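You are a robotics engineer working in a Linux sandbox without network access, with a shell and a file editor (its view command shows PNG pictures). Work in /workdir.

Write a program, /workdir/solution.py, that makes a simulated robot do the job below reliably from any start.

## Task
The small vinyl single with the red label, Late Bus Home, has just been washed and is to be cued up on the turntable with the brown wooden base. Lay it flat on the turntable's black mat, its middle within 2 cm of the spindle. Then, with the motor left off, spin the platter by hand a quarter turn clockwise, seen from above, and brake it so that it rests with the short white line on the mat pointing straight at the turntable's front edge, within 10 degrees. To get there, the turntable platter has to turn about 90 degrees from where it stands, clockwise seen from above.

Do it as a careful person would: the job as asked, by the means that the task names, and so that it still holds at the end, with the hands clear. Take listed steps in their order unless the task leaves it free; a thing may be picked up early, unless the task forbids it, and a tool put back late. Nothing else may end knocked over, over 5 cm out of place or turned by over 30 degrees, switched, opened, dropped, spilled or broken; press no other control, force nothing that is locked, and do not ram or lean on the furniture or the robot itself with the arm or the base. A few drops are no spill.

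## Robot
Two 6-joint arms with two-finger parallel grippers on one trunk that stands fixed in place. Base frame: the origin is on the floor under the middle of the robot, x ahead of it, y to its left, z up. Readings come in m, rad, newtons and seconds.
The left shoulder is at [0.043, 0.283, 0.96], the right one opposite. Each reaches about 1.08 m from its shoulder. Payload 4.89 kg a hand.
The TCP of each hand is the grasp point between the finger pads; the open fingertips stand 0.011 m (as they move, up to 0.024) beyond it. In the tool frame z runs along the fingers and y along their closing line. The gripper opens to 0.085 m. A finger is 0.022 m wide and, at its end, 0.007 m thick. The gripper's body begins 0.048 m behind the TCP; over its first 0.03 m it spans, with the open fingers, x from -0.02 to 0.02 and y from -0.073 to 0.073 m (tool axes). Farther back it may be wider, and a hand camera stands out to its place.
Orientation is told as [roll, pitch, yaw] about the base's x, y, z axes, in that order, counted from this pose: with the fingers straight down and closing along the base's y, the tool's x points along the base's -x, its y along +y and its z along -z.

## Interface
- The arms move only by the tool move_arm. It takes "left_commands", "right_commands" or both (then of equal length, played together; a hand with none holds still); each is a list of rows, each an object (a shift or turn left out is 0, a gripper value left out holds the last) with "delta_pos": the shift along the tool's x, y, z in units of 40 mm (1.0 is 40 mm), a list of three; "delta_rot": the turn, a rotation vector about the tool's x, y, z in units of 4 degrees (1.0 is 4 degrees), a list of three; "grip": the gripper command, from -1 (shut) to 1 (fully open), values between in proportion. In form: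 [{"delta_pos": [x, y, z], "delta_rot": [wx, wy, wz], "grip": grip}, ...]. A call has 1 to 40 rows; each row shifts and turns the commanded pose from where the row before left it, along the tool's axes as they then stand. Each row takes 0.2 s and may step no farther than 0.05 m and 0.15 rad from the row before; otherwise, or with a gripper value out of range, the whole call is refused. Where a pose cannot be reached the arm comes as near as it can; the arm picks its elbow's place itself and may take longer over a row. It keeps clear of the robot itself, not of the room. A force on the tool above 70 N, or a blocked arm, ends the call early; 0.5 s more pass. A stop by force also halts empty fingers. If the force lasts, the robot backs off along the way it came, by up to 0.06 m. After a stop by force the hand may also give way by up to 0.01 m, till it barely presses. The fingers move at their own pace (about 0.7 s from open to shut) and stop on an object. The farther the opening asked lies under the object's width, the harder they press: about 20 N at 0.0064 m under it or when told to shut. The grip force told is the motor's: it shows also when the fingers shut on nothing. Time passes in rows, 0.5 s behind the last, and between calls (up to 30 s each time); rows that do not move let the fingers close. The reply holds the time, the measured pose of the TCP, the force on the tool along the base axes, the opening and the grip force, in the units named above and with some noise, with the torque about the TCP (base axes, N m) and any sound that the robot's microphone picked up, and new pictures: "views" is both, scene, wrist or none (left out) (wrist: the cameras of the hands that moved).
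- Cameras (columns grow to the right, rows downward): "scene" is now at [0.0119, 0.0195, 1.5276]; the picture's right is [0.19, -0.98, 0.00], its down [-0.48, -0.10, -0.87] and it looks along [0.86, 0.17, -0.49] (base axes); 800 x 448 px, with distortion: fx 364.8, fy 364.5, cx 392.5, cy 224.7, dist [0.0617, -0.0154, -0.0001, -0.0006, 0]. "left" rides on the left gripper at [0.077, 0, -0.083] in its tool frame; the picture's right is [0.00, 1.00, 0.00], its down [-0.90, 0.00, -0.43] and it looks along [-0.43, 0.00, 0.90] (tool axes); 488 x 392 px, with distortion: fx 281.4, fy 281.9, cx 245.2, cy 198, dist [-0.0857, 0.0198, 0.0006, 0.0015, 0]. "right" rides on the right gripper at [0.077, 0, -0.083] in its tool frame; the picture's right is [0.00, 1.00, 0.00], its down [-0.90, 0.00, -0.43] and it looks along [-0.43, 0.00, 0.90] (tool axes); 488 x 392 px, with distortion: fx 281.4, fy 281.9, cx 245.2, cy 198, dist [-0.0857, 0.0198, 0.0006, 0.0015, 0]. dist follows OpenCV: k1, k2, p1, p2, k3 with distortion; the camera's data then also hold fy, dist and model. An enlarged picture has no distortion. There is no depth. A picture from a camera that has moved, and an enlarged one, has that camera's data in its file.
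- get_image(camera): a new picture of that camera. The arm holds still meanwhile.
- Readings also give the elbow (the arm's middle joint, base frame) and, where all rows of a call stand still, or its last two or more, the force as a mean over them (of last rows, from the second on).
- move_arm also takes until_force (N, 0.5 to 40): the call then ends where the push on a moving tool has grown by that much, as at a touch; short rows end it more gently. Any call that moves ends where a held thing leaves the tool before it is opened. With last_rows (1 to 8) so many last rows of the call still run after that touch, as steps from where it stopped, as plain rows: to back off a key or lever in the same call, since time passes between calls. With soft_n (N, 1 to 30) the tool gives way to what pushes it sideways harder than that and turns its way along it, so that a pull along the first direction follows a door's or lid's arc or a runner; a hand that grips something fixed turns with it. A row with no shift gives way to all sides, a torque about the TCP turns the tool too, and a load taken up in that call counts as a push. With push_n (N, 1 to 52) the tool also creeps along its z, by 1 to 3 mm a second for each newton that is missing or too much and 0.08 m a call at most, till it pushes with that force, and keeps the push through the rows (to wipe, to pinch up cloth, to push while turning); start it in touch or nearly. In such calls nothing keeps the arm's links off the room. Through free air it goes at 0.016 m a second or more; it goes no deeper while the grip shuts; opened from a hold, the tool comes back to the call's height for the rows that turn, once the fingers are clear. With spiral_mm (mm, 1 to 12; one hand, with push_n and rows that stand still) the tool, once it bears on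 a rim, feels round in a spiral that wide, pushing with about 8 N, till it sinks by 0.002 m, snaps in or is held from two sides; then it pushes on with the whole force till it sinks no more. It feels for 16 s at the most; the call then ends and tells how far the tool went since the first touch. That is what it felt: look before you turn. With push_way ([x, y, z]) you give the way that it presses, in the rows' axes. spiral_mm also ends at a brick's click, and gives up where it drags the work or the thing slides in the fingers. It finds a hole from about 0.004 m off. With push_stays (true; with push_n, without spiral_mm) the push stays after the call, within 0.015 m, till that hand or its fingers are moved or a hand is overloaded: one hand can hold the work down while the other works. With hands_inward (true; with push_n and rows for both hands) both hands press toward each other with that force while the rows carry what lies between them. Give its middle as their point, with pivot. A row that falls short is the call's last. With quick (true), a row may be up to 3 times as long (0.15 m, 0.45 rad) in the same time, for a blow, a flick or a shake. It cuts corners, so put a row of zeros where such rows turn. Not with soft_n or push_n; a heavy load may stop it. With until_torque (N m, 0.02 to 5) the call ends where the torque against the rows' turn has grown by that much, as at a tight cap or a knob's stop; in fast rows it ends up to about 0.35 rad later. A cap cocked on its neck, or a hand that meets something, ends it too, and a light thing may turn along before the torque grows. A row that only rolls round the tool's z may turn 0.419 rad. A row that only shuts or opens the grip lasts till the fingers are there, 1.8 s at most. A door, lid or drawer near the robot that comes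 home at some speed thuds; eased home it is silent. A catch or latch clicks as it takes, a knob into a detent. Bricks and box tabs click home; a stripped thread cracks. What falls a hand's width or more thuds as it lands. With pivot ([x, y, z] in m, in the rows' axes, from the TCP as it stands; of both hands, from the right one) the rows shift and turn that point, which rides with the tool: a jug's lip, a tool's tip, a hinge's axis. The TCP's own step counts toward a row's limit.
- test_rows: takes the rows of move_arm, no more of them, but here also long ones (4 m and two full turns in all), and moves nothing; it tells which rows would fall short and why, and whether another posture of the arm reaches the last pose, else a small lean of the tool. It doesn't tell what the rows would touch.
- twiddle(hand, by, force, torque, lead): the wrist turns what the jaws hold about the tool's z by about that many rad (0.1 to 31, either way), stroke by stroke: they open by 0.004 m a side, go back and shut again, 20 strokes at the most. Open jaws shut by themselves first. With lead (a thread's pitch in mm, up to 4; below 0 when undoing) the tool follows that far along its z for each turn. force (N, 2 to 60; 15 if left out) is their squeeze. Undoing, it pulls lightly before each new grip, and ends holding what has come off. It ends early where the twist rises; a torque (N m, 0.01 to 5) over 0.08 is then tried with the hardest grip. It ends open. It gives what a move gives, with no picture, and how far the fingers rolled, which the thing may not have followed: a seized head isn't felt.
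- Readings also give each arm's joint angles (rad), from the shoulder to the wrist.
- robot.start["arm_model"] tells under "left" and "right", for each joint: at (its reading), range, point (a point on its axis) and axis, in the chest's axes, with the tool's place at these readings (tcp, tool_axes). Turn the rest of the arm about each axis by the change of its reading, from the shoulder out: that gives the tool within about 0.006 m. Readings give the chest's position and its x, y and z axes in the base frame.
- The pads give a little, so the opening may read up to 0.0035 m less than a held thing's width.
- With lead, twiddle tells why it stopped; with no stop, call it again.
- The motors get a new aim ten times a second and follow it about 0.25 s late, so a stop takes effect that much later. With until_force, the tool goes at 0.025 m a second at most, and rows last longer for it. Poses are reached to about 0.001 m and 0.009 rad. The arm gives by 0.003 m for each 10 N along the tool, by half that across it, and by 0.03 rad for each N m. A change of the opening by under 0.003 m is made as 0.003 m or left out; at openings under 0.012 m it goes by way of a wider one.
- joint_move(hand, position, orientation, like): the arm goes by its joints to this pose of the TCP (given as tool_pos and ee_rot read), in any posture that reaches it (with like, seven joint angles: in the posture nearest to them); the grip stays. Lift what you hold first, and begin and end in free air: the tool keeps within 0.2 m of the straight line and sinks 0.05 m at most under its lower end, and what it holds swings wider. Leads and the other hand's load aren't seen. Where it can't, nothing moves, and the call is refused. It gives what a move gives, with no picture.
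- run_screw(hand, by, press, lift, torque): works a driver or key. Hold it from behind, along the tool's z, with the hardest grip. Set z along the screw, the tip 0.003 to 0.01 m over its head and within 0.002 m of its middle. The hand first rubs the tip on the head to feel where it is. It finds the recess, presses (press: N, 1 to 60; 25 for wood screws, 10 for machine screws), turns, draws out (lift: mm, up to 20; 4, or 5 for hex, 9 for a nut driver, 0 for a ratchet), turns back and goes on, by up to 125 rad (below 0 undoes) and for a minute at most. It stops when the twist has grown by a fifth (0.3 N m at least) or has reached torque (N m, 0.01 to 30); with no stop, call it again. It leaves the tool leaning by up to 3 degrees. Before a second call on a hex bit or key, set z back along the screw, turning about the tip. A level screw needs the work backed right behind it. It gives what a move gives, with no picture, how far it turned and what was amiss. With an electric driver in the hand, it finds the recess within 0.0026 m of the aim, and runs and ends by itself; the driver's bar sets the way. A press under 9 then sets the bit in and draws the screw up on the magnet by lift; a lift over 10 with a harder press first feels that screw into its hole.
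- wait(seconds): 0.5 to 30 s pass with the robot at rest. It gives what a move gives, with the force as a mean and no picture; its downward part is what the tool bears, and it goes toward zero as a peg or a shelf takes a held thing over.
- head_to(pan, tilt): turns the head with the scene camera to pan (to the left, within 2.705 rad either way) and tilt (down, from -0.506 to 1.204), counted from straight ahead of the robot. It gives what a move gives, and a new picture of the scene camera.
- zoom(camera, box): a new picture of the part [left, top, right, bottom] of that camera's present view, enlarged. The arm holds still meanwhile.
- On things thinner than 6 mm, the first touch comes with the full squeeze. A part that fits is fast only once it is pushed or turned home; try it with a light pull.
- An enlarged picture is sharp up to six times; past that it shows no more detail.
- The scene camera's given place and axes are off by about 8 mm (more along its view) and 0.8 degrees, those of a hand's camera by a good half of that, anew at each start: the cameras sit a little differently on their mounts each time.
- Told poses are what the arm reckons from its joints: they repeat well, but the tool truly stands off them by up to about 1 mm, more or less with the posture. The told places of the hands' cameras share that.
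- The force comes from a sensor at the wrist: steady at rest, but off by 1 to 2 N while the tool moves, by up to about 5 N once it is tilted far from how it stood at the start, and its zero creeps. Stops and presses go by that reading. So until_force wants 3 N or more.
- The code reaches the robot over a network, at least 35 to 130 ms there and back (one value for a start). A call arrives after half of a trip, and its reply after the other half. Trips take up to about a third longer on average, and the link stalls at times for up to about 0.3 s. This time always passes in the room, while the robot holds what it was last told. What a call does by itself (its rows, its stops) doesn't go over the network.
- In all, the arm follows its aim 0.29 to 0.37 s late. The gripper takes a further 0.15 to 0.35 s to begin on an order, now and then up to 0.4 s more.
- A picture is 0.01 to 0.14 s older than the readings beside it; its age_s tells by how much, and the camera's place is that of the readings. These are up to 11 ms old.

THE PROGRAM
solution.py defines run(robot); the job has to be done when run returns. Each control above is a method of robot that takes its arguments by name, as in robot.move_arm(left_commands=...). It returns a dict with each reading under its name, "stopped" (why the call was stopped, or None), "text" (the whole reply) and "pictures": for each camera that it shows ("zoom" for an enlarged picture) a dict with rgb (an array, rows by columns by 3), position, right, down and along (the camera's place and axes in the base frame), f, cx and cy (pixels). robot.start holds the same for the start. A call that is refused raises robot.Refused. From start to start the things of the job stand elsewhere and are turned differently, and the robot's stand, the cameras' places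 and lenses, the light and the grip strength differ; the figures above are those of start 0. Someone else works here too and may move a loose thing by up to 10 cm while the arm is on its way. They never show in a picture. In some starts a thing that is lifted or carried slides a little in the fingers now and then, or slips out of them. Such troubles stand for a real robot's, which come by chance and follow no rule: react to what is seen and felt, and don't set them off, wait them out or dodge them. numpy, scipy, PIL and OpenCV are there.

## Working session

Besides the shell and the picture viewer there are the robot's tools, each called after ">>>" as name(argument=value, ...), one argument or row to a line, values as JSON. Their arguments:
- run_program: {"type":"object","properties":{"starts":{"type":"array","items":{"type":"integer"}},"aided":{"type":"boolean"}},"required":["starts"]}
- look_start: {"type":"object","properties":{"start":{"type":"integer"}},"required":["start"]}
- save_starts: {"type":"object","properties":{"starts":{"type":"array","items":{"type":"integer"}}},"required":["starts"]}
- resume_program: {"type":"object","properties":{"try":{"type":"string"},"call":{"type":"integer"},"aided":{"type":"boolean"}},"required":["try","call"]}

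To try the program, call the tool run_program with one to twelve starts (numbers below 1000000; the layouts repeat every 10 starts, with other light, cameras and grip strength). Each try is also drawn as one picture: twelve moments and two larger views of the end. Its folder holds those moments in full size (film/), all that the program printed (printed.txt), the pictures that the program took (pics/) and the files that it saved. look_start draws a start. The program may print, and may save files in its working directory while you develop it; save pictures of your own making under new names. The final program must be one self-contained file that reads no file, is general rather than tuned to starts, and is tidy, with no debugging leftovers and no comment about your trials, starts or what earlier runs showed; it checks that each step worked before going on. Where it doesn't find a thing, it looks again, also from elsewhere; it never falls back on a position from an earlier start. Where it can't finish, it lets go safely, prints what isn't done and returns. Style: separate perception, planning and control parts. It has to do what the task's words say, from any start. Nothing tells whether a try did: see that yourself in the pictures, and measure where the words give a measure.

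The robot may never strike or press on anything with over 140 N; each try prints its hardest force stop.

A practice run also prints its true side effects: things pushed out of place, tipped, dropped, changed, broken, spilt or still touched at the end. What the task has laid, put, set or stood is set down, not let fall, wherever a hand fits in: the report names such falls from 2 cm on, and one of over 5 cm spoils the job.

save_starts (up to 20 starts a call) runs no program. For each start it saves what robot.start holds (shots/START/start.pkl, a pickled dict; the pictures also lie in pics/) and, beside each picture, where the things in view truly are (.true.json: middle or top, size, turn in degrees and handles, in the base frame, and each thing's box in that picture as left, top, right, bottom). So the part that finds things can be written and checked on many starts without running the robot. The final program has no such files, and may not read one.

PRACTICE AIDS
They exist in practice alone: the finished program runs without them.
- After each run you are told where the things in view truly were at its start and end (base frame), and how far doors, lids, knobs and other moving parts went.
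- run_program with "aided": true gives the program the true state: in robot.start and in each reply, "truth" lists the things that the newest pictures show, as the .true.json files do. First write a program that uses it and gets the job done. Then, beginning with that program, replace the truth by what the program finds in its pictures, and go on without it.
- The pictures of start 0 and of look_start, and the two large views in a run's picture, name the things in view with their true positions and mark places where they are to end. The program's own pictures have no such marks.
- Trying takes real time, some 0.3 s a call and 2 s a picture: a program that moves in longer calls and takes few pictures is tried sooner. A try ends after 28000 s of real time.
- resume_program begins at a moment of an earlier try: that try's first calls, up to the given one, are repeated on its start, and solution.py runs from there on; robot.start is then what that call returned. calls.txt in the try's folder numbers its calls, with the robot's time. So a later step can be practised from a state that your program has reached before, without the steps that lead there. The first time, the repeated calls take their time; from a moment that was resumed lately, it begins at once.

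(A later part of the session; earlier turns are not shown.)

View /workdir/pics/scenes0.png

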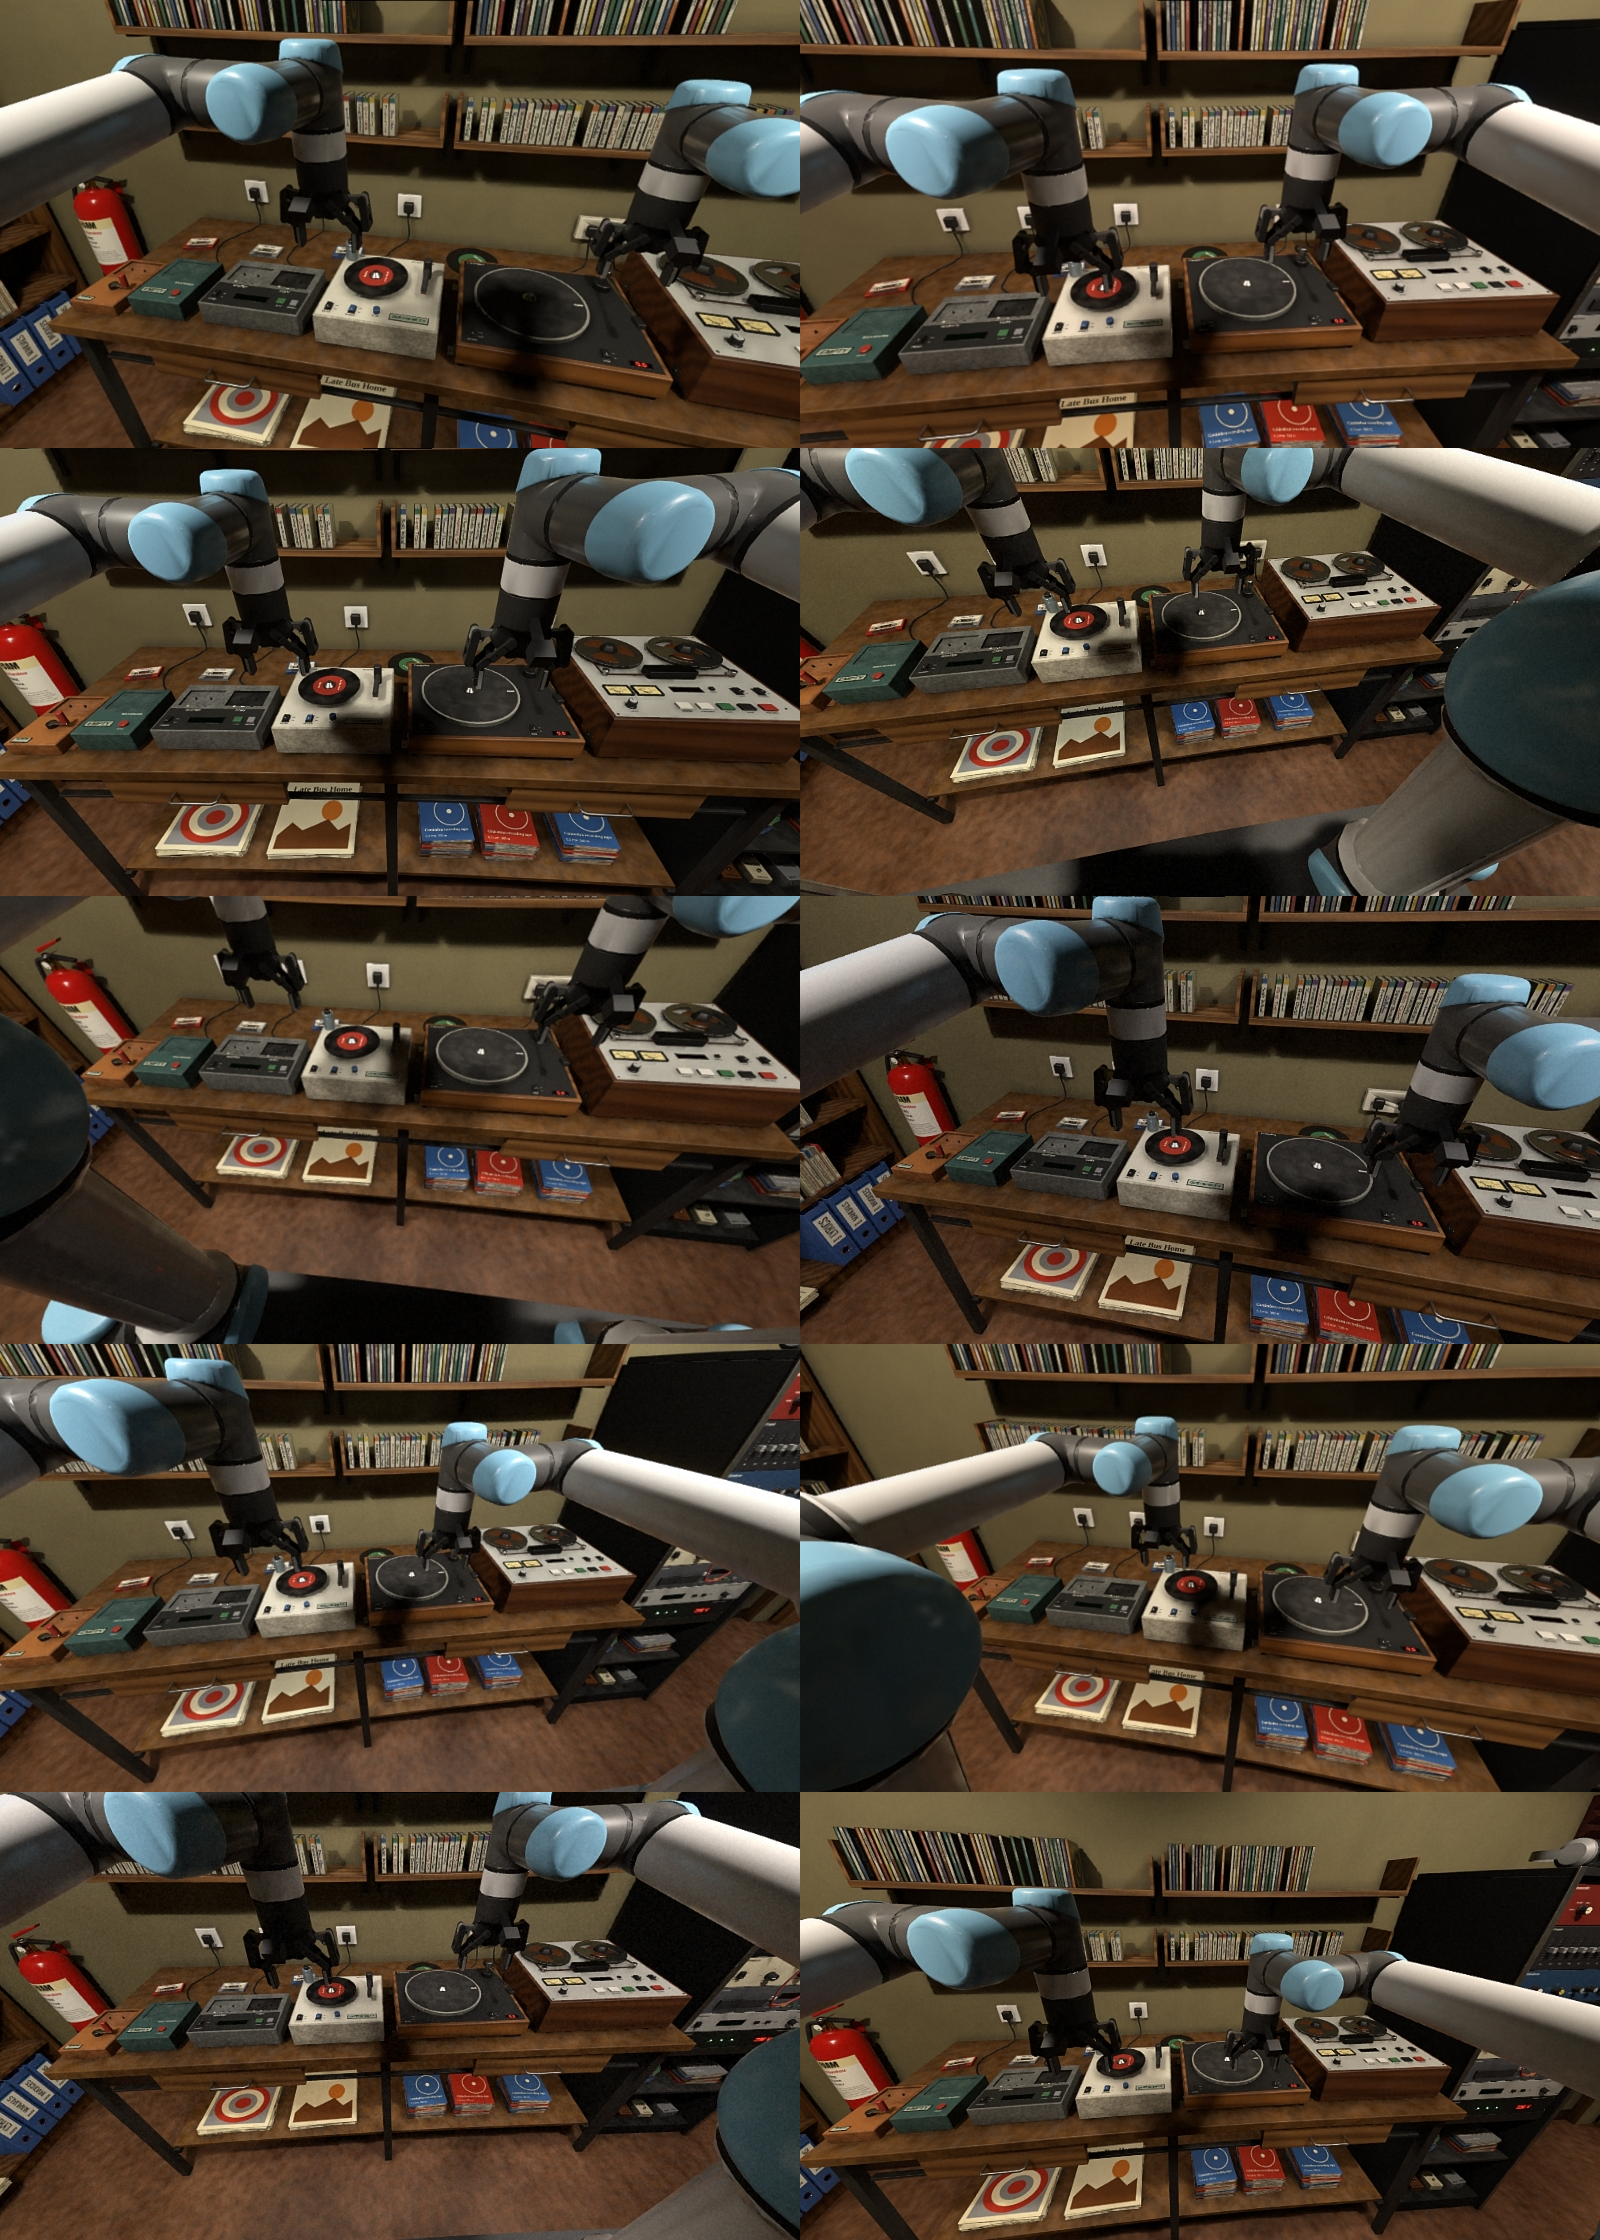

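```bash
mkdir -p /workdir/dev; cd /workdir; cat > dev/lib.py <<'EOF'
import numpy as np, cv2, pickle
from scipy.spatial.transform import Rotation as Rot
R0 = np.diag([-1.0, 1.0, -1.0])
def rpy2R(r): return Rot.from_euler('xyz', r).as_matrix() @ R0
def R2rpy(R): return Rot.from_matrix(R @ R0.T).as_euler('xyz')
def frame(z, y):
    z = np.array(z, float); z /= np.linalg.norm(z)
    y = np.array(y, float); y -= z * (y @ z); y /= np.linalg.norm(y)
    return np.column_stack([np.cross(y, z), y, z])
def rows_to(p0, Ra, p1, Rb, grip=None, step=0.04, turn=0.12):
    rv = Rot.from_matrix(Ra.T @ Rb).as_rotvec()
    n = int(max(1, np.ceil(np.linalg.norm(p1 - p0) / step), np.ceil(np.linalg.norm(rv) / turn)))
    rows = []
    for i in range(n):
        R = Ra @ Rot.from_rotvec(rv * i / n).as_matrix()
        row = dict(delta_pos=(R.T @ (p1 - p0) / n / 0.04).tolist(), delta_rot=(rv / n / np.radians(4)).tolist())
        if grip is not None: row['grip'] = grip
        rows.append(row)
    return rows
class Bot:
    def __init__(s, robot):
        s.r = robot; s.last = robot.start; s.n = 0
    def pose(s, h): return np.array(s.last[h + '_tool_pos']), rpy2R(s.last[h + '_ee_rot'])
    def go(s, h, p, R=None, grip=None, step=0.04, turn=0.12, **kw):
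        p0, Ra = s.pose(h)
        R = Ra if R is None else R
        rows = rows_to(p0, Ra, np.array(p, float), R, grip, step, turn)
        for i in range(0, len(rows), 40):
            s.last = s.r.move_arm(**{h + '_commands': rows[i:i + 40]}, **kw)
            if s.last['stopped']: break
        s.show(h)
        return s.last
    def show(s, h):
        l = s.last
        print(h, 't', l['time_s'], l[h + '_tool_pos'], l[h + '_ee_rot'], 'F', l[h + '_ft_force'], 'T', l[h + '_ft_torque'], 'w', l[h + '_width'], l[h + '_finger_force'], 'q', l[h + '_joint angles'], l['stopped'])
    def keep(s, rep, name):
        pickle.dump(rep, open(name + '.pkl', 'wb'))
        return rep
    def snap(s, cam, name, box=None):
        rep = s.r.get_image(camera=cam) if box is None else s.r.zoom(camera=cam, box=box)
        return s.keep(rep, name)
EOF
cat > dev/e1.py <<'EOF'
def run(robot):
    b = Bot(robot)
    b.go('right', [0.55, -0.42, 1.2])
    b.go('left', [0.70, 0.22, 1.12], R0)
    r = b.snap('left', 'a')
    print(r['text'], list(r.keys()))
    b.go('left', [0.76, 0.22, 1.04], R0)
    b.snap('left', 'b')
    b.go('left', [0.55, 0.22, 1.1], R0)
    R = frame([1, 0, -0.25], [0, 1, 0])
    b.go('left', [0.55, 0.22, 1.05], R)
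    b.snap('left', 'c')
    b.go('left', [0.58, 0.22, 1.0], R)
    b.snap('left', 'd')
    b.snap('left', 'e', [120, 100, 370, 300])
    b.go('left', [0.5, 0.42, 1.2], R0)
    b.go('right', [0.72, -0.18, 1.12], R0)
    b.snap('right', 'f')
    b.go('right', [0.55, -0.18, 1.1], R0)
    b.go('right', [0.58, -0.18, 1.0], R)
    b.snap('right', 'g')
    b.snap('right', 'h', [120, 100, 370, 300])
    b.go('right', [0.5, -0.42, 1.2], R0)
    r = robot.head_to(pan=0.0, tilt=0.6); b.keep(r, 'i')
    r = b.snap('scene', 'j', [240, 180, 400, 310])
    print({k: v for k, v in r['pictures']['zoom'].items() if k != 'rgb'}, r['pictures']['zoom']['rgb'].shape)
    b.snap('scene', 'k', [390, 180, 600, 320])
EOF
cat dev/lib.py dev/e1.py > solution.py
```

```text
(no output)
```

>>> run_program(
  starts=[0],
  aided=true,
)

```text
start 0: the program ran to its end; ended at 29 s after 22 calls; force stops 0; side effects: none; picture: runs/003_start0/film.png
truly, at the start (base frame, m): vinyl single middle [0.8, 0.22, 0.933], turned 180.0 degrees; turntable mat top [0.81, -0.18, 0.914], turned -90.0 degrees; turntable platter middle [0.81, -0.18, 0.906], turned to 0.0 degrees (shut 0.0, open 360.0); turntable speed switch middle [0.675, -0.32, 0.902], turned to -7.0 degrees (shut -7.0, open 7.0); washer vacuum switch middle [0.675, 0.25, 0.922], turned to -7.0 degrees (shut -7.0, open 7.0); fluid pump button middle [0.678, 0.19, 0.923], slid to -0.0 (shut 0.0, open 0.008); washer motor switch middle [0.675, 0.31, 0.922], turned to -7.0 degrees (shut -7.0, open 7.0); tone arm middle [0.84, -0.38, 0.948], turned to 9.0 degrees (shut 0.0, open 9.0); record level knob middle [0.698, -0.545, 0.967], turned to 135.0 degrees (shut 0.0, open 270.0); turntable motor switch middle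 [0.675, -0.04, 0.902], turned to -7.0 degrees (shut -7.0, open 7.0); reel tape machine left meter needle middle [0.755, -0.537, 0.962], turned to -0.0 degrees (shut 0.0, open 80.0); velvet lip middle [0.768, 0.085, 0.937], slid to -0.0 (shut 0.0, open 0.003); duplicator rewind button middle [0.689, 0.41, 0.898], slid to -0.0 (shut 0.0, open 0.003); washer platter middle [0.8, 0.22, 0.926], turned to 0.0 degrees (shut 0.0, open 360.0); tone arm pivot middle [0.92, -0.38, 0.937], turned to 0.0 degrees (shut 0.0, open 48.0); copy start button middle [0.689, 0.445, 0.898], slid to -0.0 (shut 0.0, open 0.003)
truly, at the end (base frame, m): vinyl single middle [0.8, 0.22, 0.933], turned 180.0 degrees; turntable mat top [0.81, -0.18, 0.914], turned -90.0 degrees; turntable platter middle [0.81, -0.18, 0.906], turned to 0.0 degrees (shut 0.0, open 360.0); record level knob middle [0.698, -0.545, 0.967], turned to 135.0 degrees (shut 0.0, open 270.0); washer motor switch middle [0.675, 0.31, 0.922], turned to -7.0 degrees (shut -7.0, open 7.0); duplicator rewind button middle [0.689, 0.41, 0.898], slid to -0.0 (shut 0.0, open 0.003); copy start button middle [0.689, 0.445, 0.898], slid to -0.0 (shut 0.0, open 0.003); turntable speed switch middle [0.675, -0.32, 0.902], turned to -7.0 degrees (shut -7.0, open 7.0); reel tape machine left meter needle middle [0.755, -0.537, 0.962], turned to -0.0 degrees (shut 0.0, open 80.0); washer vacuum switch middle [0.675, 0.25, 0.922], turned to -7.0 degrees (shut -7.0, open 7.0); tape machine rewind button middle [0.7, -0.665, 0.962], slid to -0.0 (shut 0.0, open 0.003); fluid pump button middle [0.678, 0.19, 0.923], slid to -0.0 (shut 0.0, open 0.008); duplicator power switch middle [0.687, 0.625, 0.9], turned to -7.0 degrees (shut -7.0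, open 7.0); tone arm middle [0.84, -0.38, 0.948], turned to 9.0 degrees (shut 0.0, open 9.0); tape machine fast forward button middle [0.7, -0.711, 0.962], slid to -0.0 (shut 0.0, open 0.003); cassette duplicator middle [0.75, 0.52, 0.858], turned -90.0 degrees
truly, parts that move: turntable platter turns from 0 (shut) to 360 (open) degrees: 0 at the start, 0 to 0 on the way, 0 at the end; turntable speed switch turns from -7 (shut) to 7 (open) degrees: -7 at the start, -7 to -7 on the way, -7 at the end; washer vacuum switch turns from -7 (shut) to 7 (open) degrees: -7 at the start, -7 to -7 on the way, -7 at the end; fluid pump button slides from 0 (shut) to 8 (open) mm: -0 at the start, -0 to -0 on the way, -0 at the end; washer motor switch turns from -7 (shut) to 7 (open) degrees: -7 at the start, -7 to -7 on the way, -7 at the end; tone arm turns from 0 (shut) to 9 (open) degrees: 9 at the start, 9 to 9 on the way, 9 at the end; record level knob turns from 0 (shut) to 270 (open) degrees: 135 at the start, 135 to 135 on the way, 135 at the end; turntable motor switch turns from -7 (shut) to 7 (open) degrees: -7 at the start, -7 to -7 on the way, -7 at the end
right t 1.5 [0.5497, -0.4203, 1.2005] [0.003, 0.0, 0.0] F [0.0, -0.2, 0.4] T [0.04, 0.03, 0.0] w 0.0851 0.1 q [-0.279, -0.038, 0.0, 1.461, 1.421, 1.567, -0.279] None
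left t 3.5 [0.6996, 0.2205, 1.121] [0.0, 0.002, -0.002] F [-0.1, -0.2, -0.2] T [0.02, 0.01, -0.02] w 0.0851 0.0 q [0.101, 0.4, 0.0, 1.143, 1.539, 1.571, 0.099] None
taken ['stopped', 'text', 'taken', 'truth', 'pictures']
left t 4.9 [0.761, 0.2208, 1.0397] [0.0, 0.002, -0.002] F [0.0, -0.4, 0.4] T [0.05, 0.02, 0.0] w 0.0851 0.1 q [0.093, 0.562, 0.0, 1.105, 1.667, 1.571, 0.091] None
left t 7.0 [0.549, 0.2184, 1.0987] [-0.002, -0.005, 0.009] F [0.0, -0.1, -0.5] T [0.04, 0.01, 0.01] w 0.0851 0.0 q [0.134, 0.049, 0.0, 1.634, 1.688, 1.571, 0.143] None
left t 10.2 [0.5499, 0.2194, 1.0505] [0.025, -1.326, -0.024] F [-0.4, -1.3, 1.6] T [0.05, 0.11, 0.26] w 0.0851 0.1 q [0.241, 0.264, 0.0, 2.457, 4.04, 1.806, 0.054] None
left t 11.4 [0.5805, 0.2204, 0.999] [-0.01, -1.328, 0.009] F [-0.9, -1.3, 2.1] T [0.05, 0.17, 0.27] w 0.0851 0.1 q [0.215, 0.473, 0.0, 2.402, 4.198, 1.778, 0.054] None
left t 15.0 [0.5004, 0.4199, 1.2003] [-0.002, 0.001, -0.003] F [0.0, -0.8, -0.3] T [0.11, -0.01, -0.01] w 0.0851 0.0 q [-0.311, -0.159, 0.0, 1.567, 1.407, 1.569, -0.312] None
right t 18.2 [0.7194, -0.1803, 1.1195] [0.0, 0.002, 0.0] F [-0.1, -0.1, 0.1] T [0.03, -0.03, 0.0] w 0.0851 0.0 q [0.155, 0.485, 0.0, 1.019, 1.503, 1.571, 0.157] None
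right t 20.9 [0.5505, -0.179, 1.1002] [0.0, 0.002, 0.0] F [-0.1, -0.2, 0.7] T [0.04, -0.02, -0.01] w 0.0851 0.1 q [0.209, 0.096, 0.0, 1.578, 1.672, 1.571, 0.209] None
right t 24.0 [0.5797, -0.1806, 1.0009] [0.005, -1.323, -0.002] F [-0.5, -0.3, 3.8] T [0.11, 0.48, 0.06] w 0.0851 0.1 q [0.328, 0.485, 0.0, 2.339, 4.133, 1.885, 0.084] None
right t 27.7 [0.4979, -0.4191, 1.1991] [-0.002, -0.007, 0.0] F [-0.5, 0.0, 0.0] T [0.02, -0.07, 0.01] w 0.0851 0.0 q [-0.309, -0.171, 0.0, 1.585, 1.421, 1.569, -0.311] None
{'position': array([ 1.1000e-02, -1.0000e-04,  1.5188e+00]), 'right': array([-0.0017, -1.    ,  0.    ]), 'down': array([-0.565 ,  0.0009, -0.8251]), 'along': array([ 0.8251, -0.0014, -0.565 ]), 'f': 1258.9, 'cx': 647.3, 'cy': 154.1, 'age_s': 0.05} (448, 800, 3)
```

```bash
cd /workdir; ls runs/003_start0 runs/003_start0/pics; cat runs/003_start0/calls.txt | cut -c1-200; cat > dev/mont.py <<'EOF'
import sys
from PIL import Image
out, cols, scale = sys.argv[1], int(sys.argv[2]), float(sys.argv[3])
ims = [Image.open(f).convert('RGB') for f in sys.argv[4:]]
ims = [i.resize((int(i.width*scale), int(i.height*scale)), Image.LANCZOS) for i in ims]
w, h = max(i.width for i in ims), max(i.height for i in ims)
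M = Image.new('RGB', (w*cols, h*((len(ims)+cols-1)//cols)))
for k, i in enumerate(ims): M.paste(i, (w*(k%cols), h*(k//cols)))
M.save(out)
EOF
python3 dev/mont.py pics/m.png 2 1.6 $(ls runs/003_start0/pics/*.png | head -8)
```

```text
runs/003_start0:
a.pkl
b.pkl
c.pkl
calls.txt
d.pkl
e.pkl
f.pkl
film
film.png
g.pkl
h.pkl
i.pkl
j.pkl
k.pkl
pics
printed.txt
solution.py

runs/003_start0/pics:
000_left.json
000_left.png
000_right.json
000_right.png
000_scene.json
000_scene.png
003_left.json
003_left.png
005_left.json
005_left.png
010_left.json
010_left.png
012_left.json
012_left.png
013_zoom.json
013_zoom.png
017_right.json
017_right.png
021_right.json
021_right.png
022_zoom.json
022_zoom.png
024_scene.json
024_scene.png
025_zoom.json
025_zoom.png
026_zoom.json
026_zoom.png
1 1.5 s move_arm
2 3.5 s move_arm
3 3.6 s get_image
4 4.9 s move_arm
5 5.1 s get_image
6 7.0 s move_arm
7 10.2 s move_arm
8 10.3 s get_image
9 11.4 s move_arm
10 11.6 s get_image
11 11.7 s zoom
12 15.0 s move_arm
13 18.2 s move_arm
14 18.3 s get_image
15 20.9 s move_arm
16 24.0 s move_arm
17 24.3 s get_image
18 24.4 s zoom
19 27.7 s move_arm
20 29.0 s head_to
21 29.1 s zoom
22 29.3 s zoom
```

View /workdir/pics/m.png

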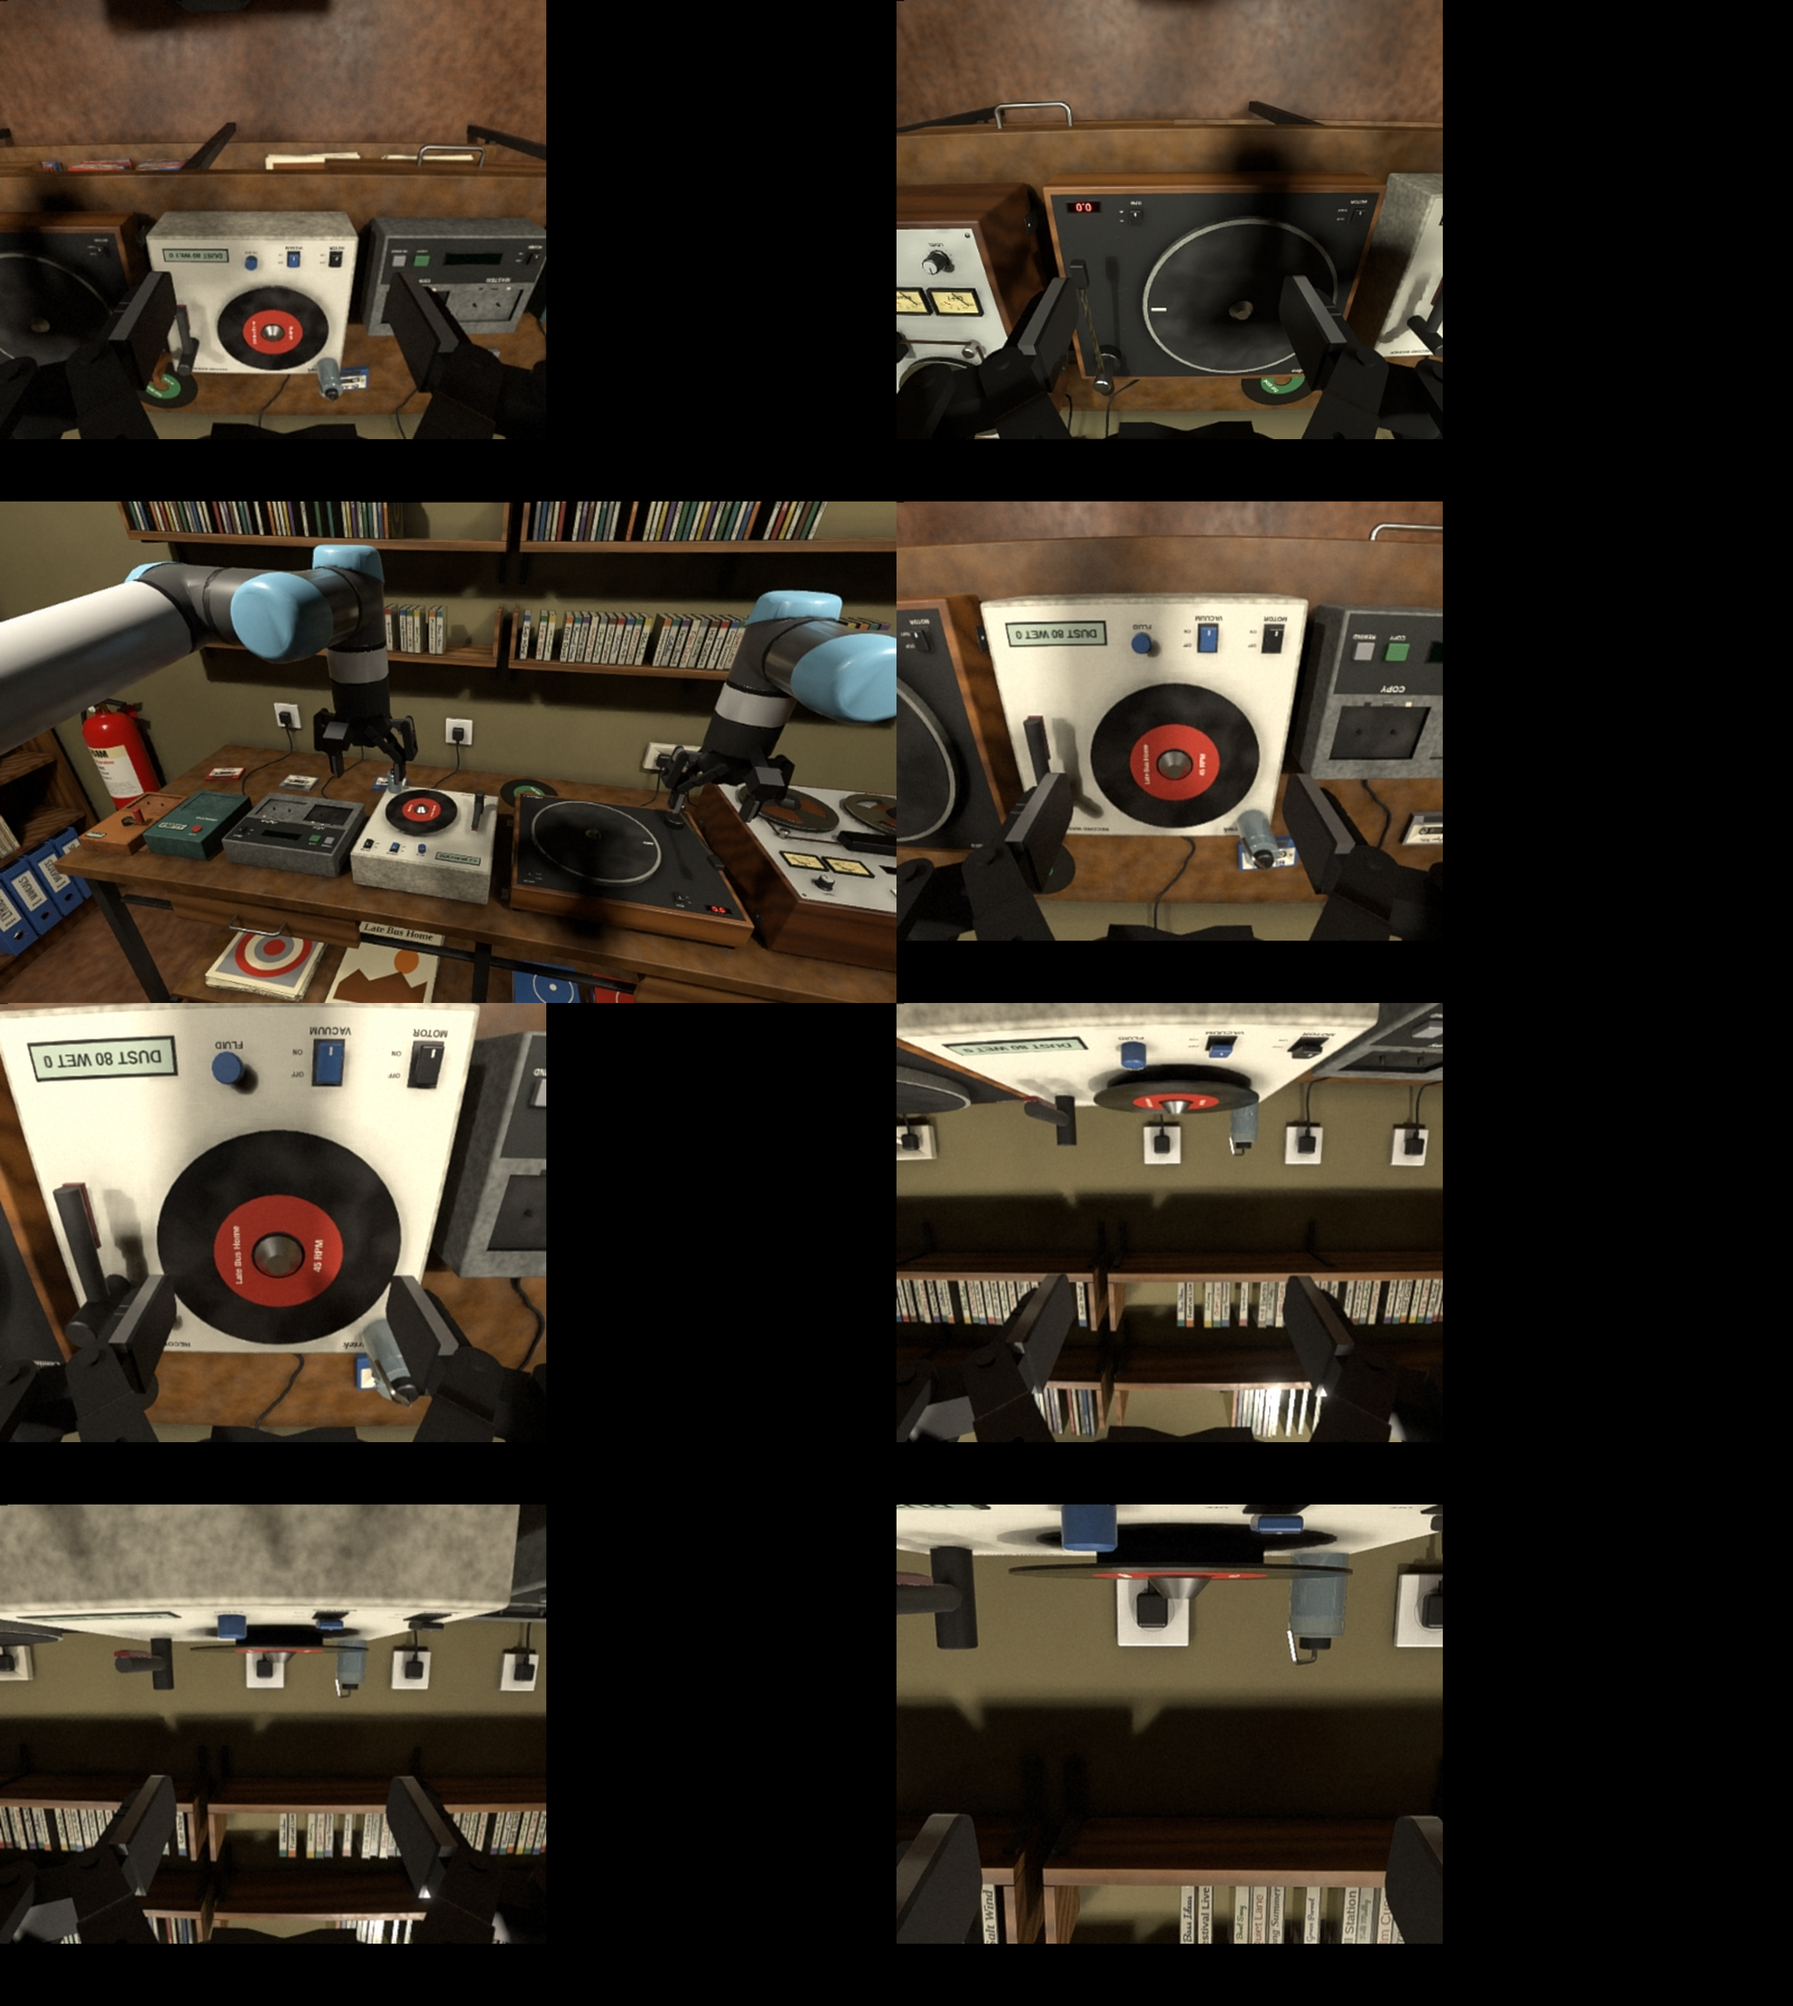

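```bash
cd /workdir; P=runs/003_start0/pics; python3 dev/mont.py pics/m.png 2 1.2 $P/017_right.png $P/021_right.png $P/022_zoom.png $P/024_scene.png $P/025_zoom.png $P/026_zoom.png
```

```text
(no output)
```

View /workdir/pics/m.png

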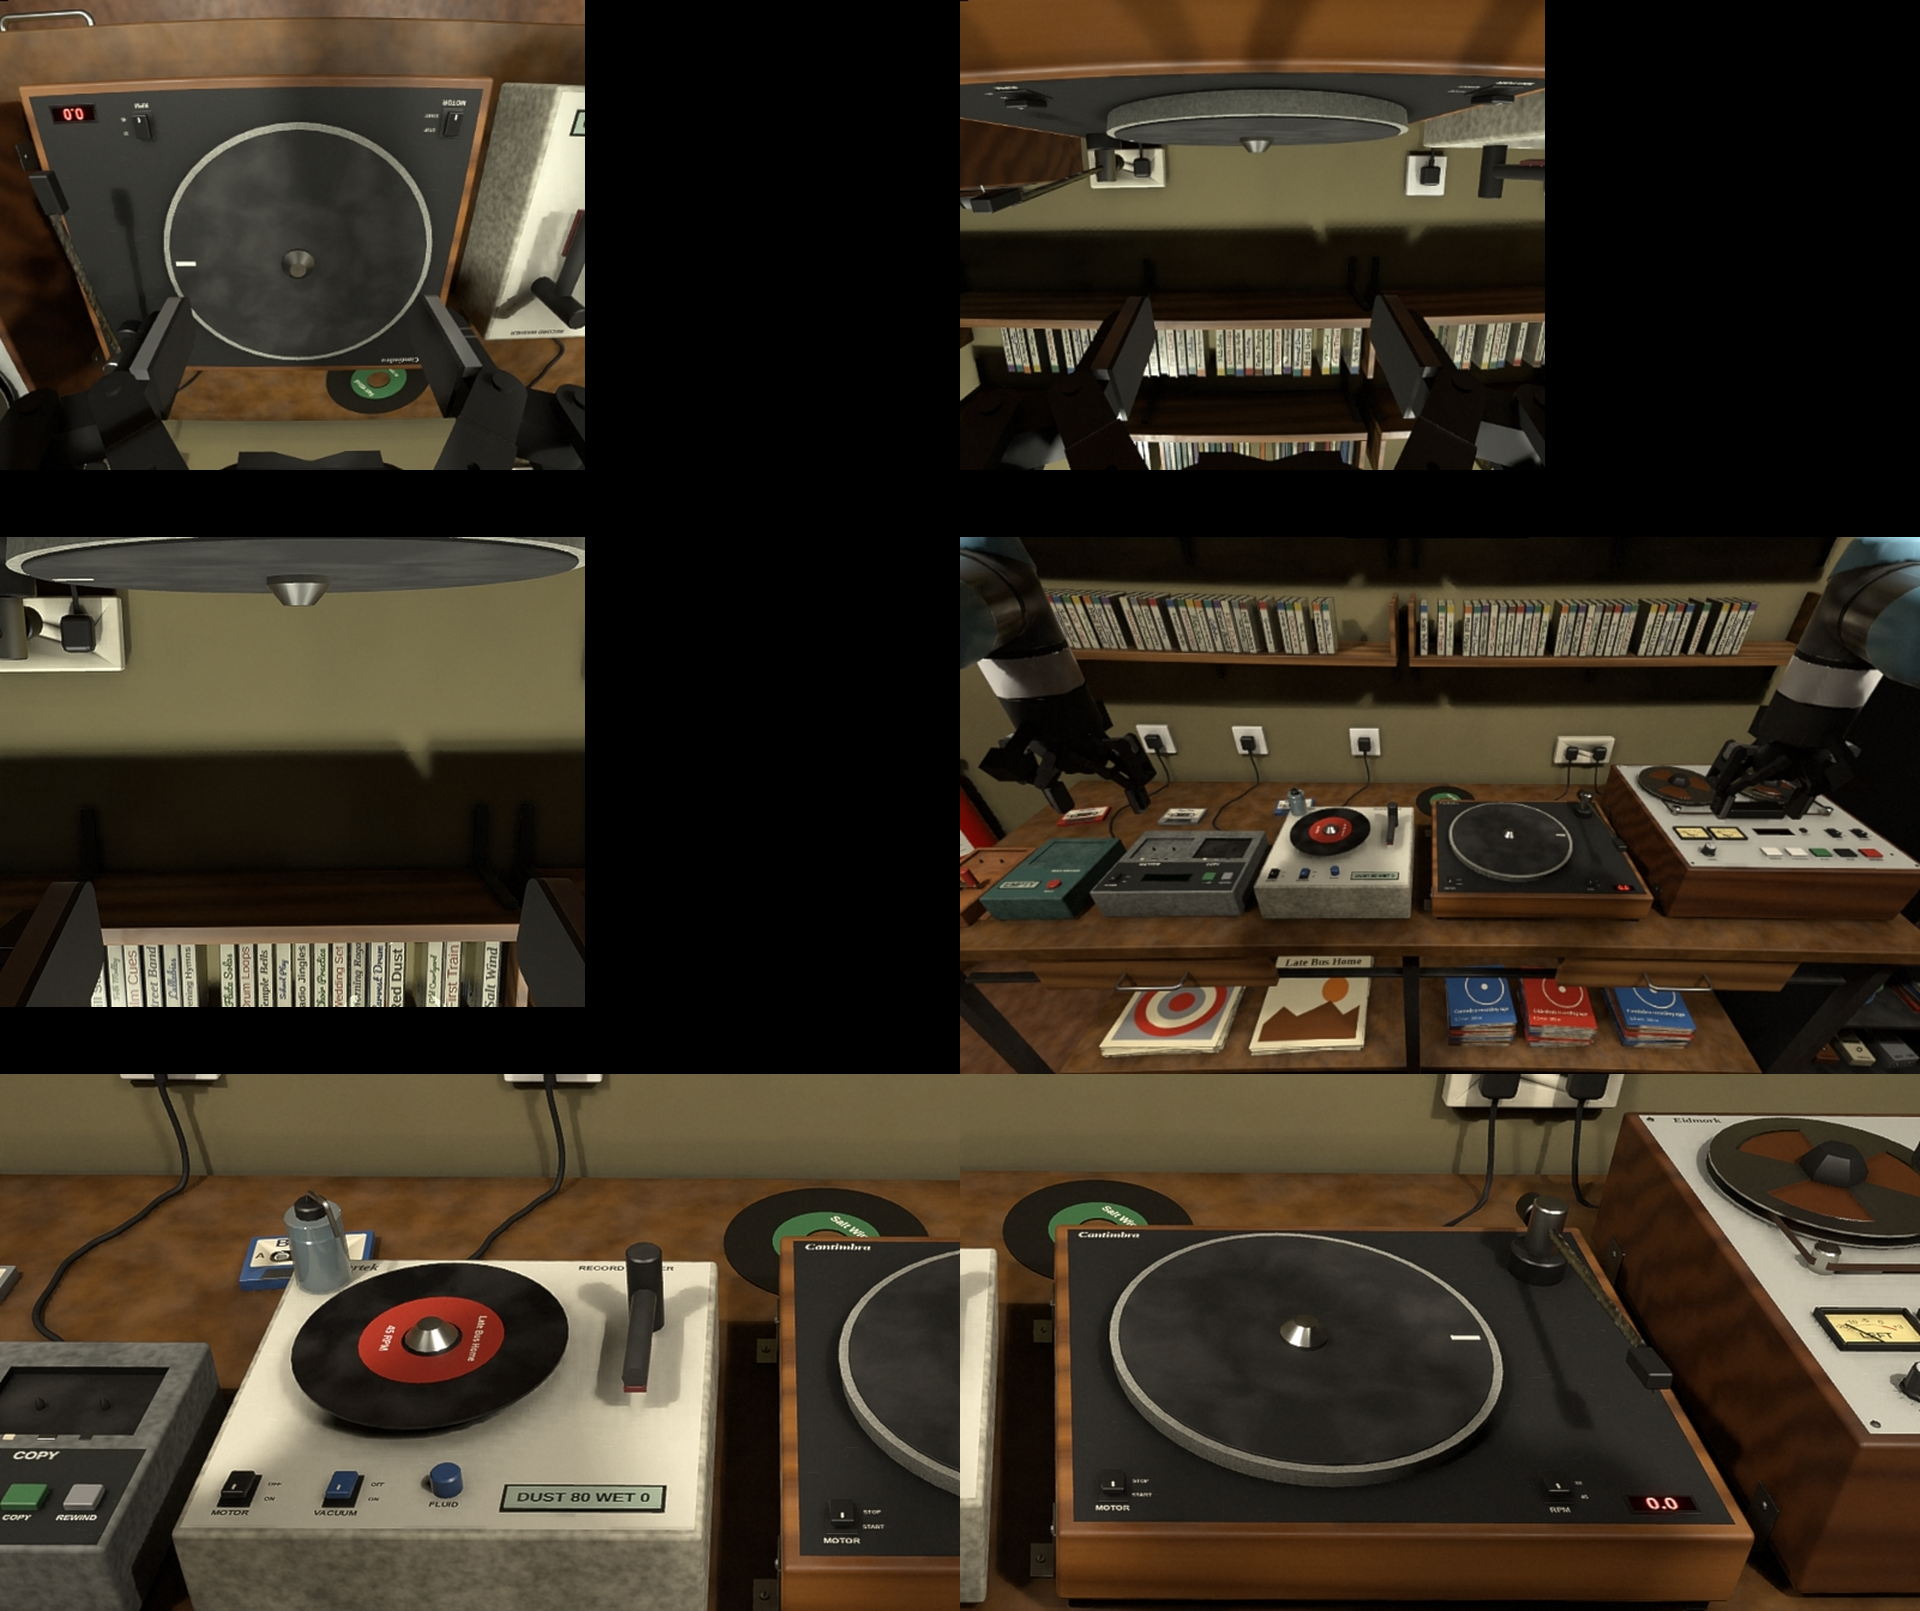

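```bash
cd /workdir; cat > dev/cam.py <<'EOF'
import numpy as np, cv2, pickle
def load(f, cam=None):
    r = pickle.load(open(f, 'rb')); p = r['pictures']
    return p[cam] if cam else list(p.values())[0]
def KD(p): return np.array([[p['f'],0,p['cx']],[0,p.get('fy',p['f']),p['cy']],[0,0,1.]]), np.array(p.get('dist',np.zeros(5)),float)
def Rm(p): return np.array([p['right'],p['down'],p['along']],float)
def ray(p, uv):
    K, D = KD(p); n = cv2.undistortPoints(np.array(uv,float).reshape(-1,1,2), K, D).reshape(-1,2)
    return np.c_[n, np.ones(len(n))] @ Rm(p)
def hit(p, uv, axis, val):
    d = ray(p, uv); o = np.array(p['position']); return o + d * ((val - o[axis]) / d[:, axis])[:, None]
def proj(p, X):
    K, D = KD(p); c = (np.array(X,float).reshape(-1,3) - p['position']) @ Rm(p).T
    return cv2.projectPoints(c, np.zeros(3), np.zeros(3), K, D)[0].reshape(-1,2)
def ortho(p, axis, val, lo, hi, res=0.0005, grid=0.01):
    ax = [a for a in range(3) if a != axis]
    if axis == 2:
        A = np.arange(hi[1], lo[1], -res); B = np.arange(hi[0], lo[0], -res); ia, ib = 1, 0
    else:
        ia, ib = ax[0], 2
        A = np.arange(hi[0], lo[0], -res); B = np.arange(hi[1], lo[1], -res)
    G = np.zeros((len(B), len(A), 3)); G[..., axis] = val; G[..., ia] = A[None]; G[..., ib] = B[:, None]
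    uv = proj(p, G.reshape(-1,3)).reshape(len(B), len(A), 2).astype(np.float32)
    im = cv2.remap(p['rgb'], uv[...,0], uv[...,1], cv2.INTER_CUBIC)
    if grid:
        for k in np.arange(np.ceil(A[-1]/grid), A[0]/grid):
            u = int(round((A[0]-k*grid)/res)); im[:8, u:u+1] = (0,255,0); im[::6, u:u+1] = (0,255,0)
            if k % 2 == 0: cv2.putText(im, '%.2f' % (k*grid), (u-14, 20), 0, 0.35, (255,255,0))
        for k in np.arange(np.ceil(B[-1]/grid), B[0]/grid):
            v = int(round((B[0]-k*grid)/res)); im[v:v+1, ::6] = (0,255,0)
            cv2.putText(im, '%.2f' % (k*grid), (0, v+4), 0, 0.35, (255,255,0))
    return im
EOF
python3 -c "
import sys; sys.path.insert(0,'dev')
from cam import *
from PIL import Image
D='runs/003_start0/'
a=ortho(load(D+'e.pkl'),0,0.8,(0.05,0.90),(0.36,1.0),0.00022)
b=ortho(load(D+'h.pkl'),0,0.81,(-0.335,0.89),(-0.025,0.96),0.00022)
c=ortho(load(D+'a.pkl'),2,0.918,(0.62,0.02),(0.95,0.50),0.00034)
w=min(a.shape[1],b.shape[1],c.shape[1])
Image.fromarray(np.vstack([a[:,:w],b[:,:w],c[:,:w]])).save('pics/m.png')
"
```

```text
(no output)
```

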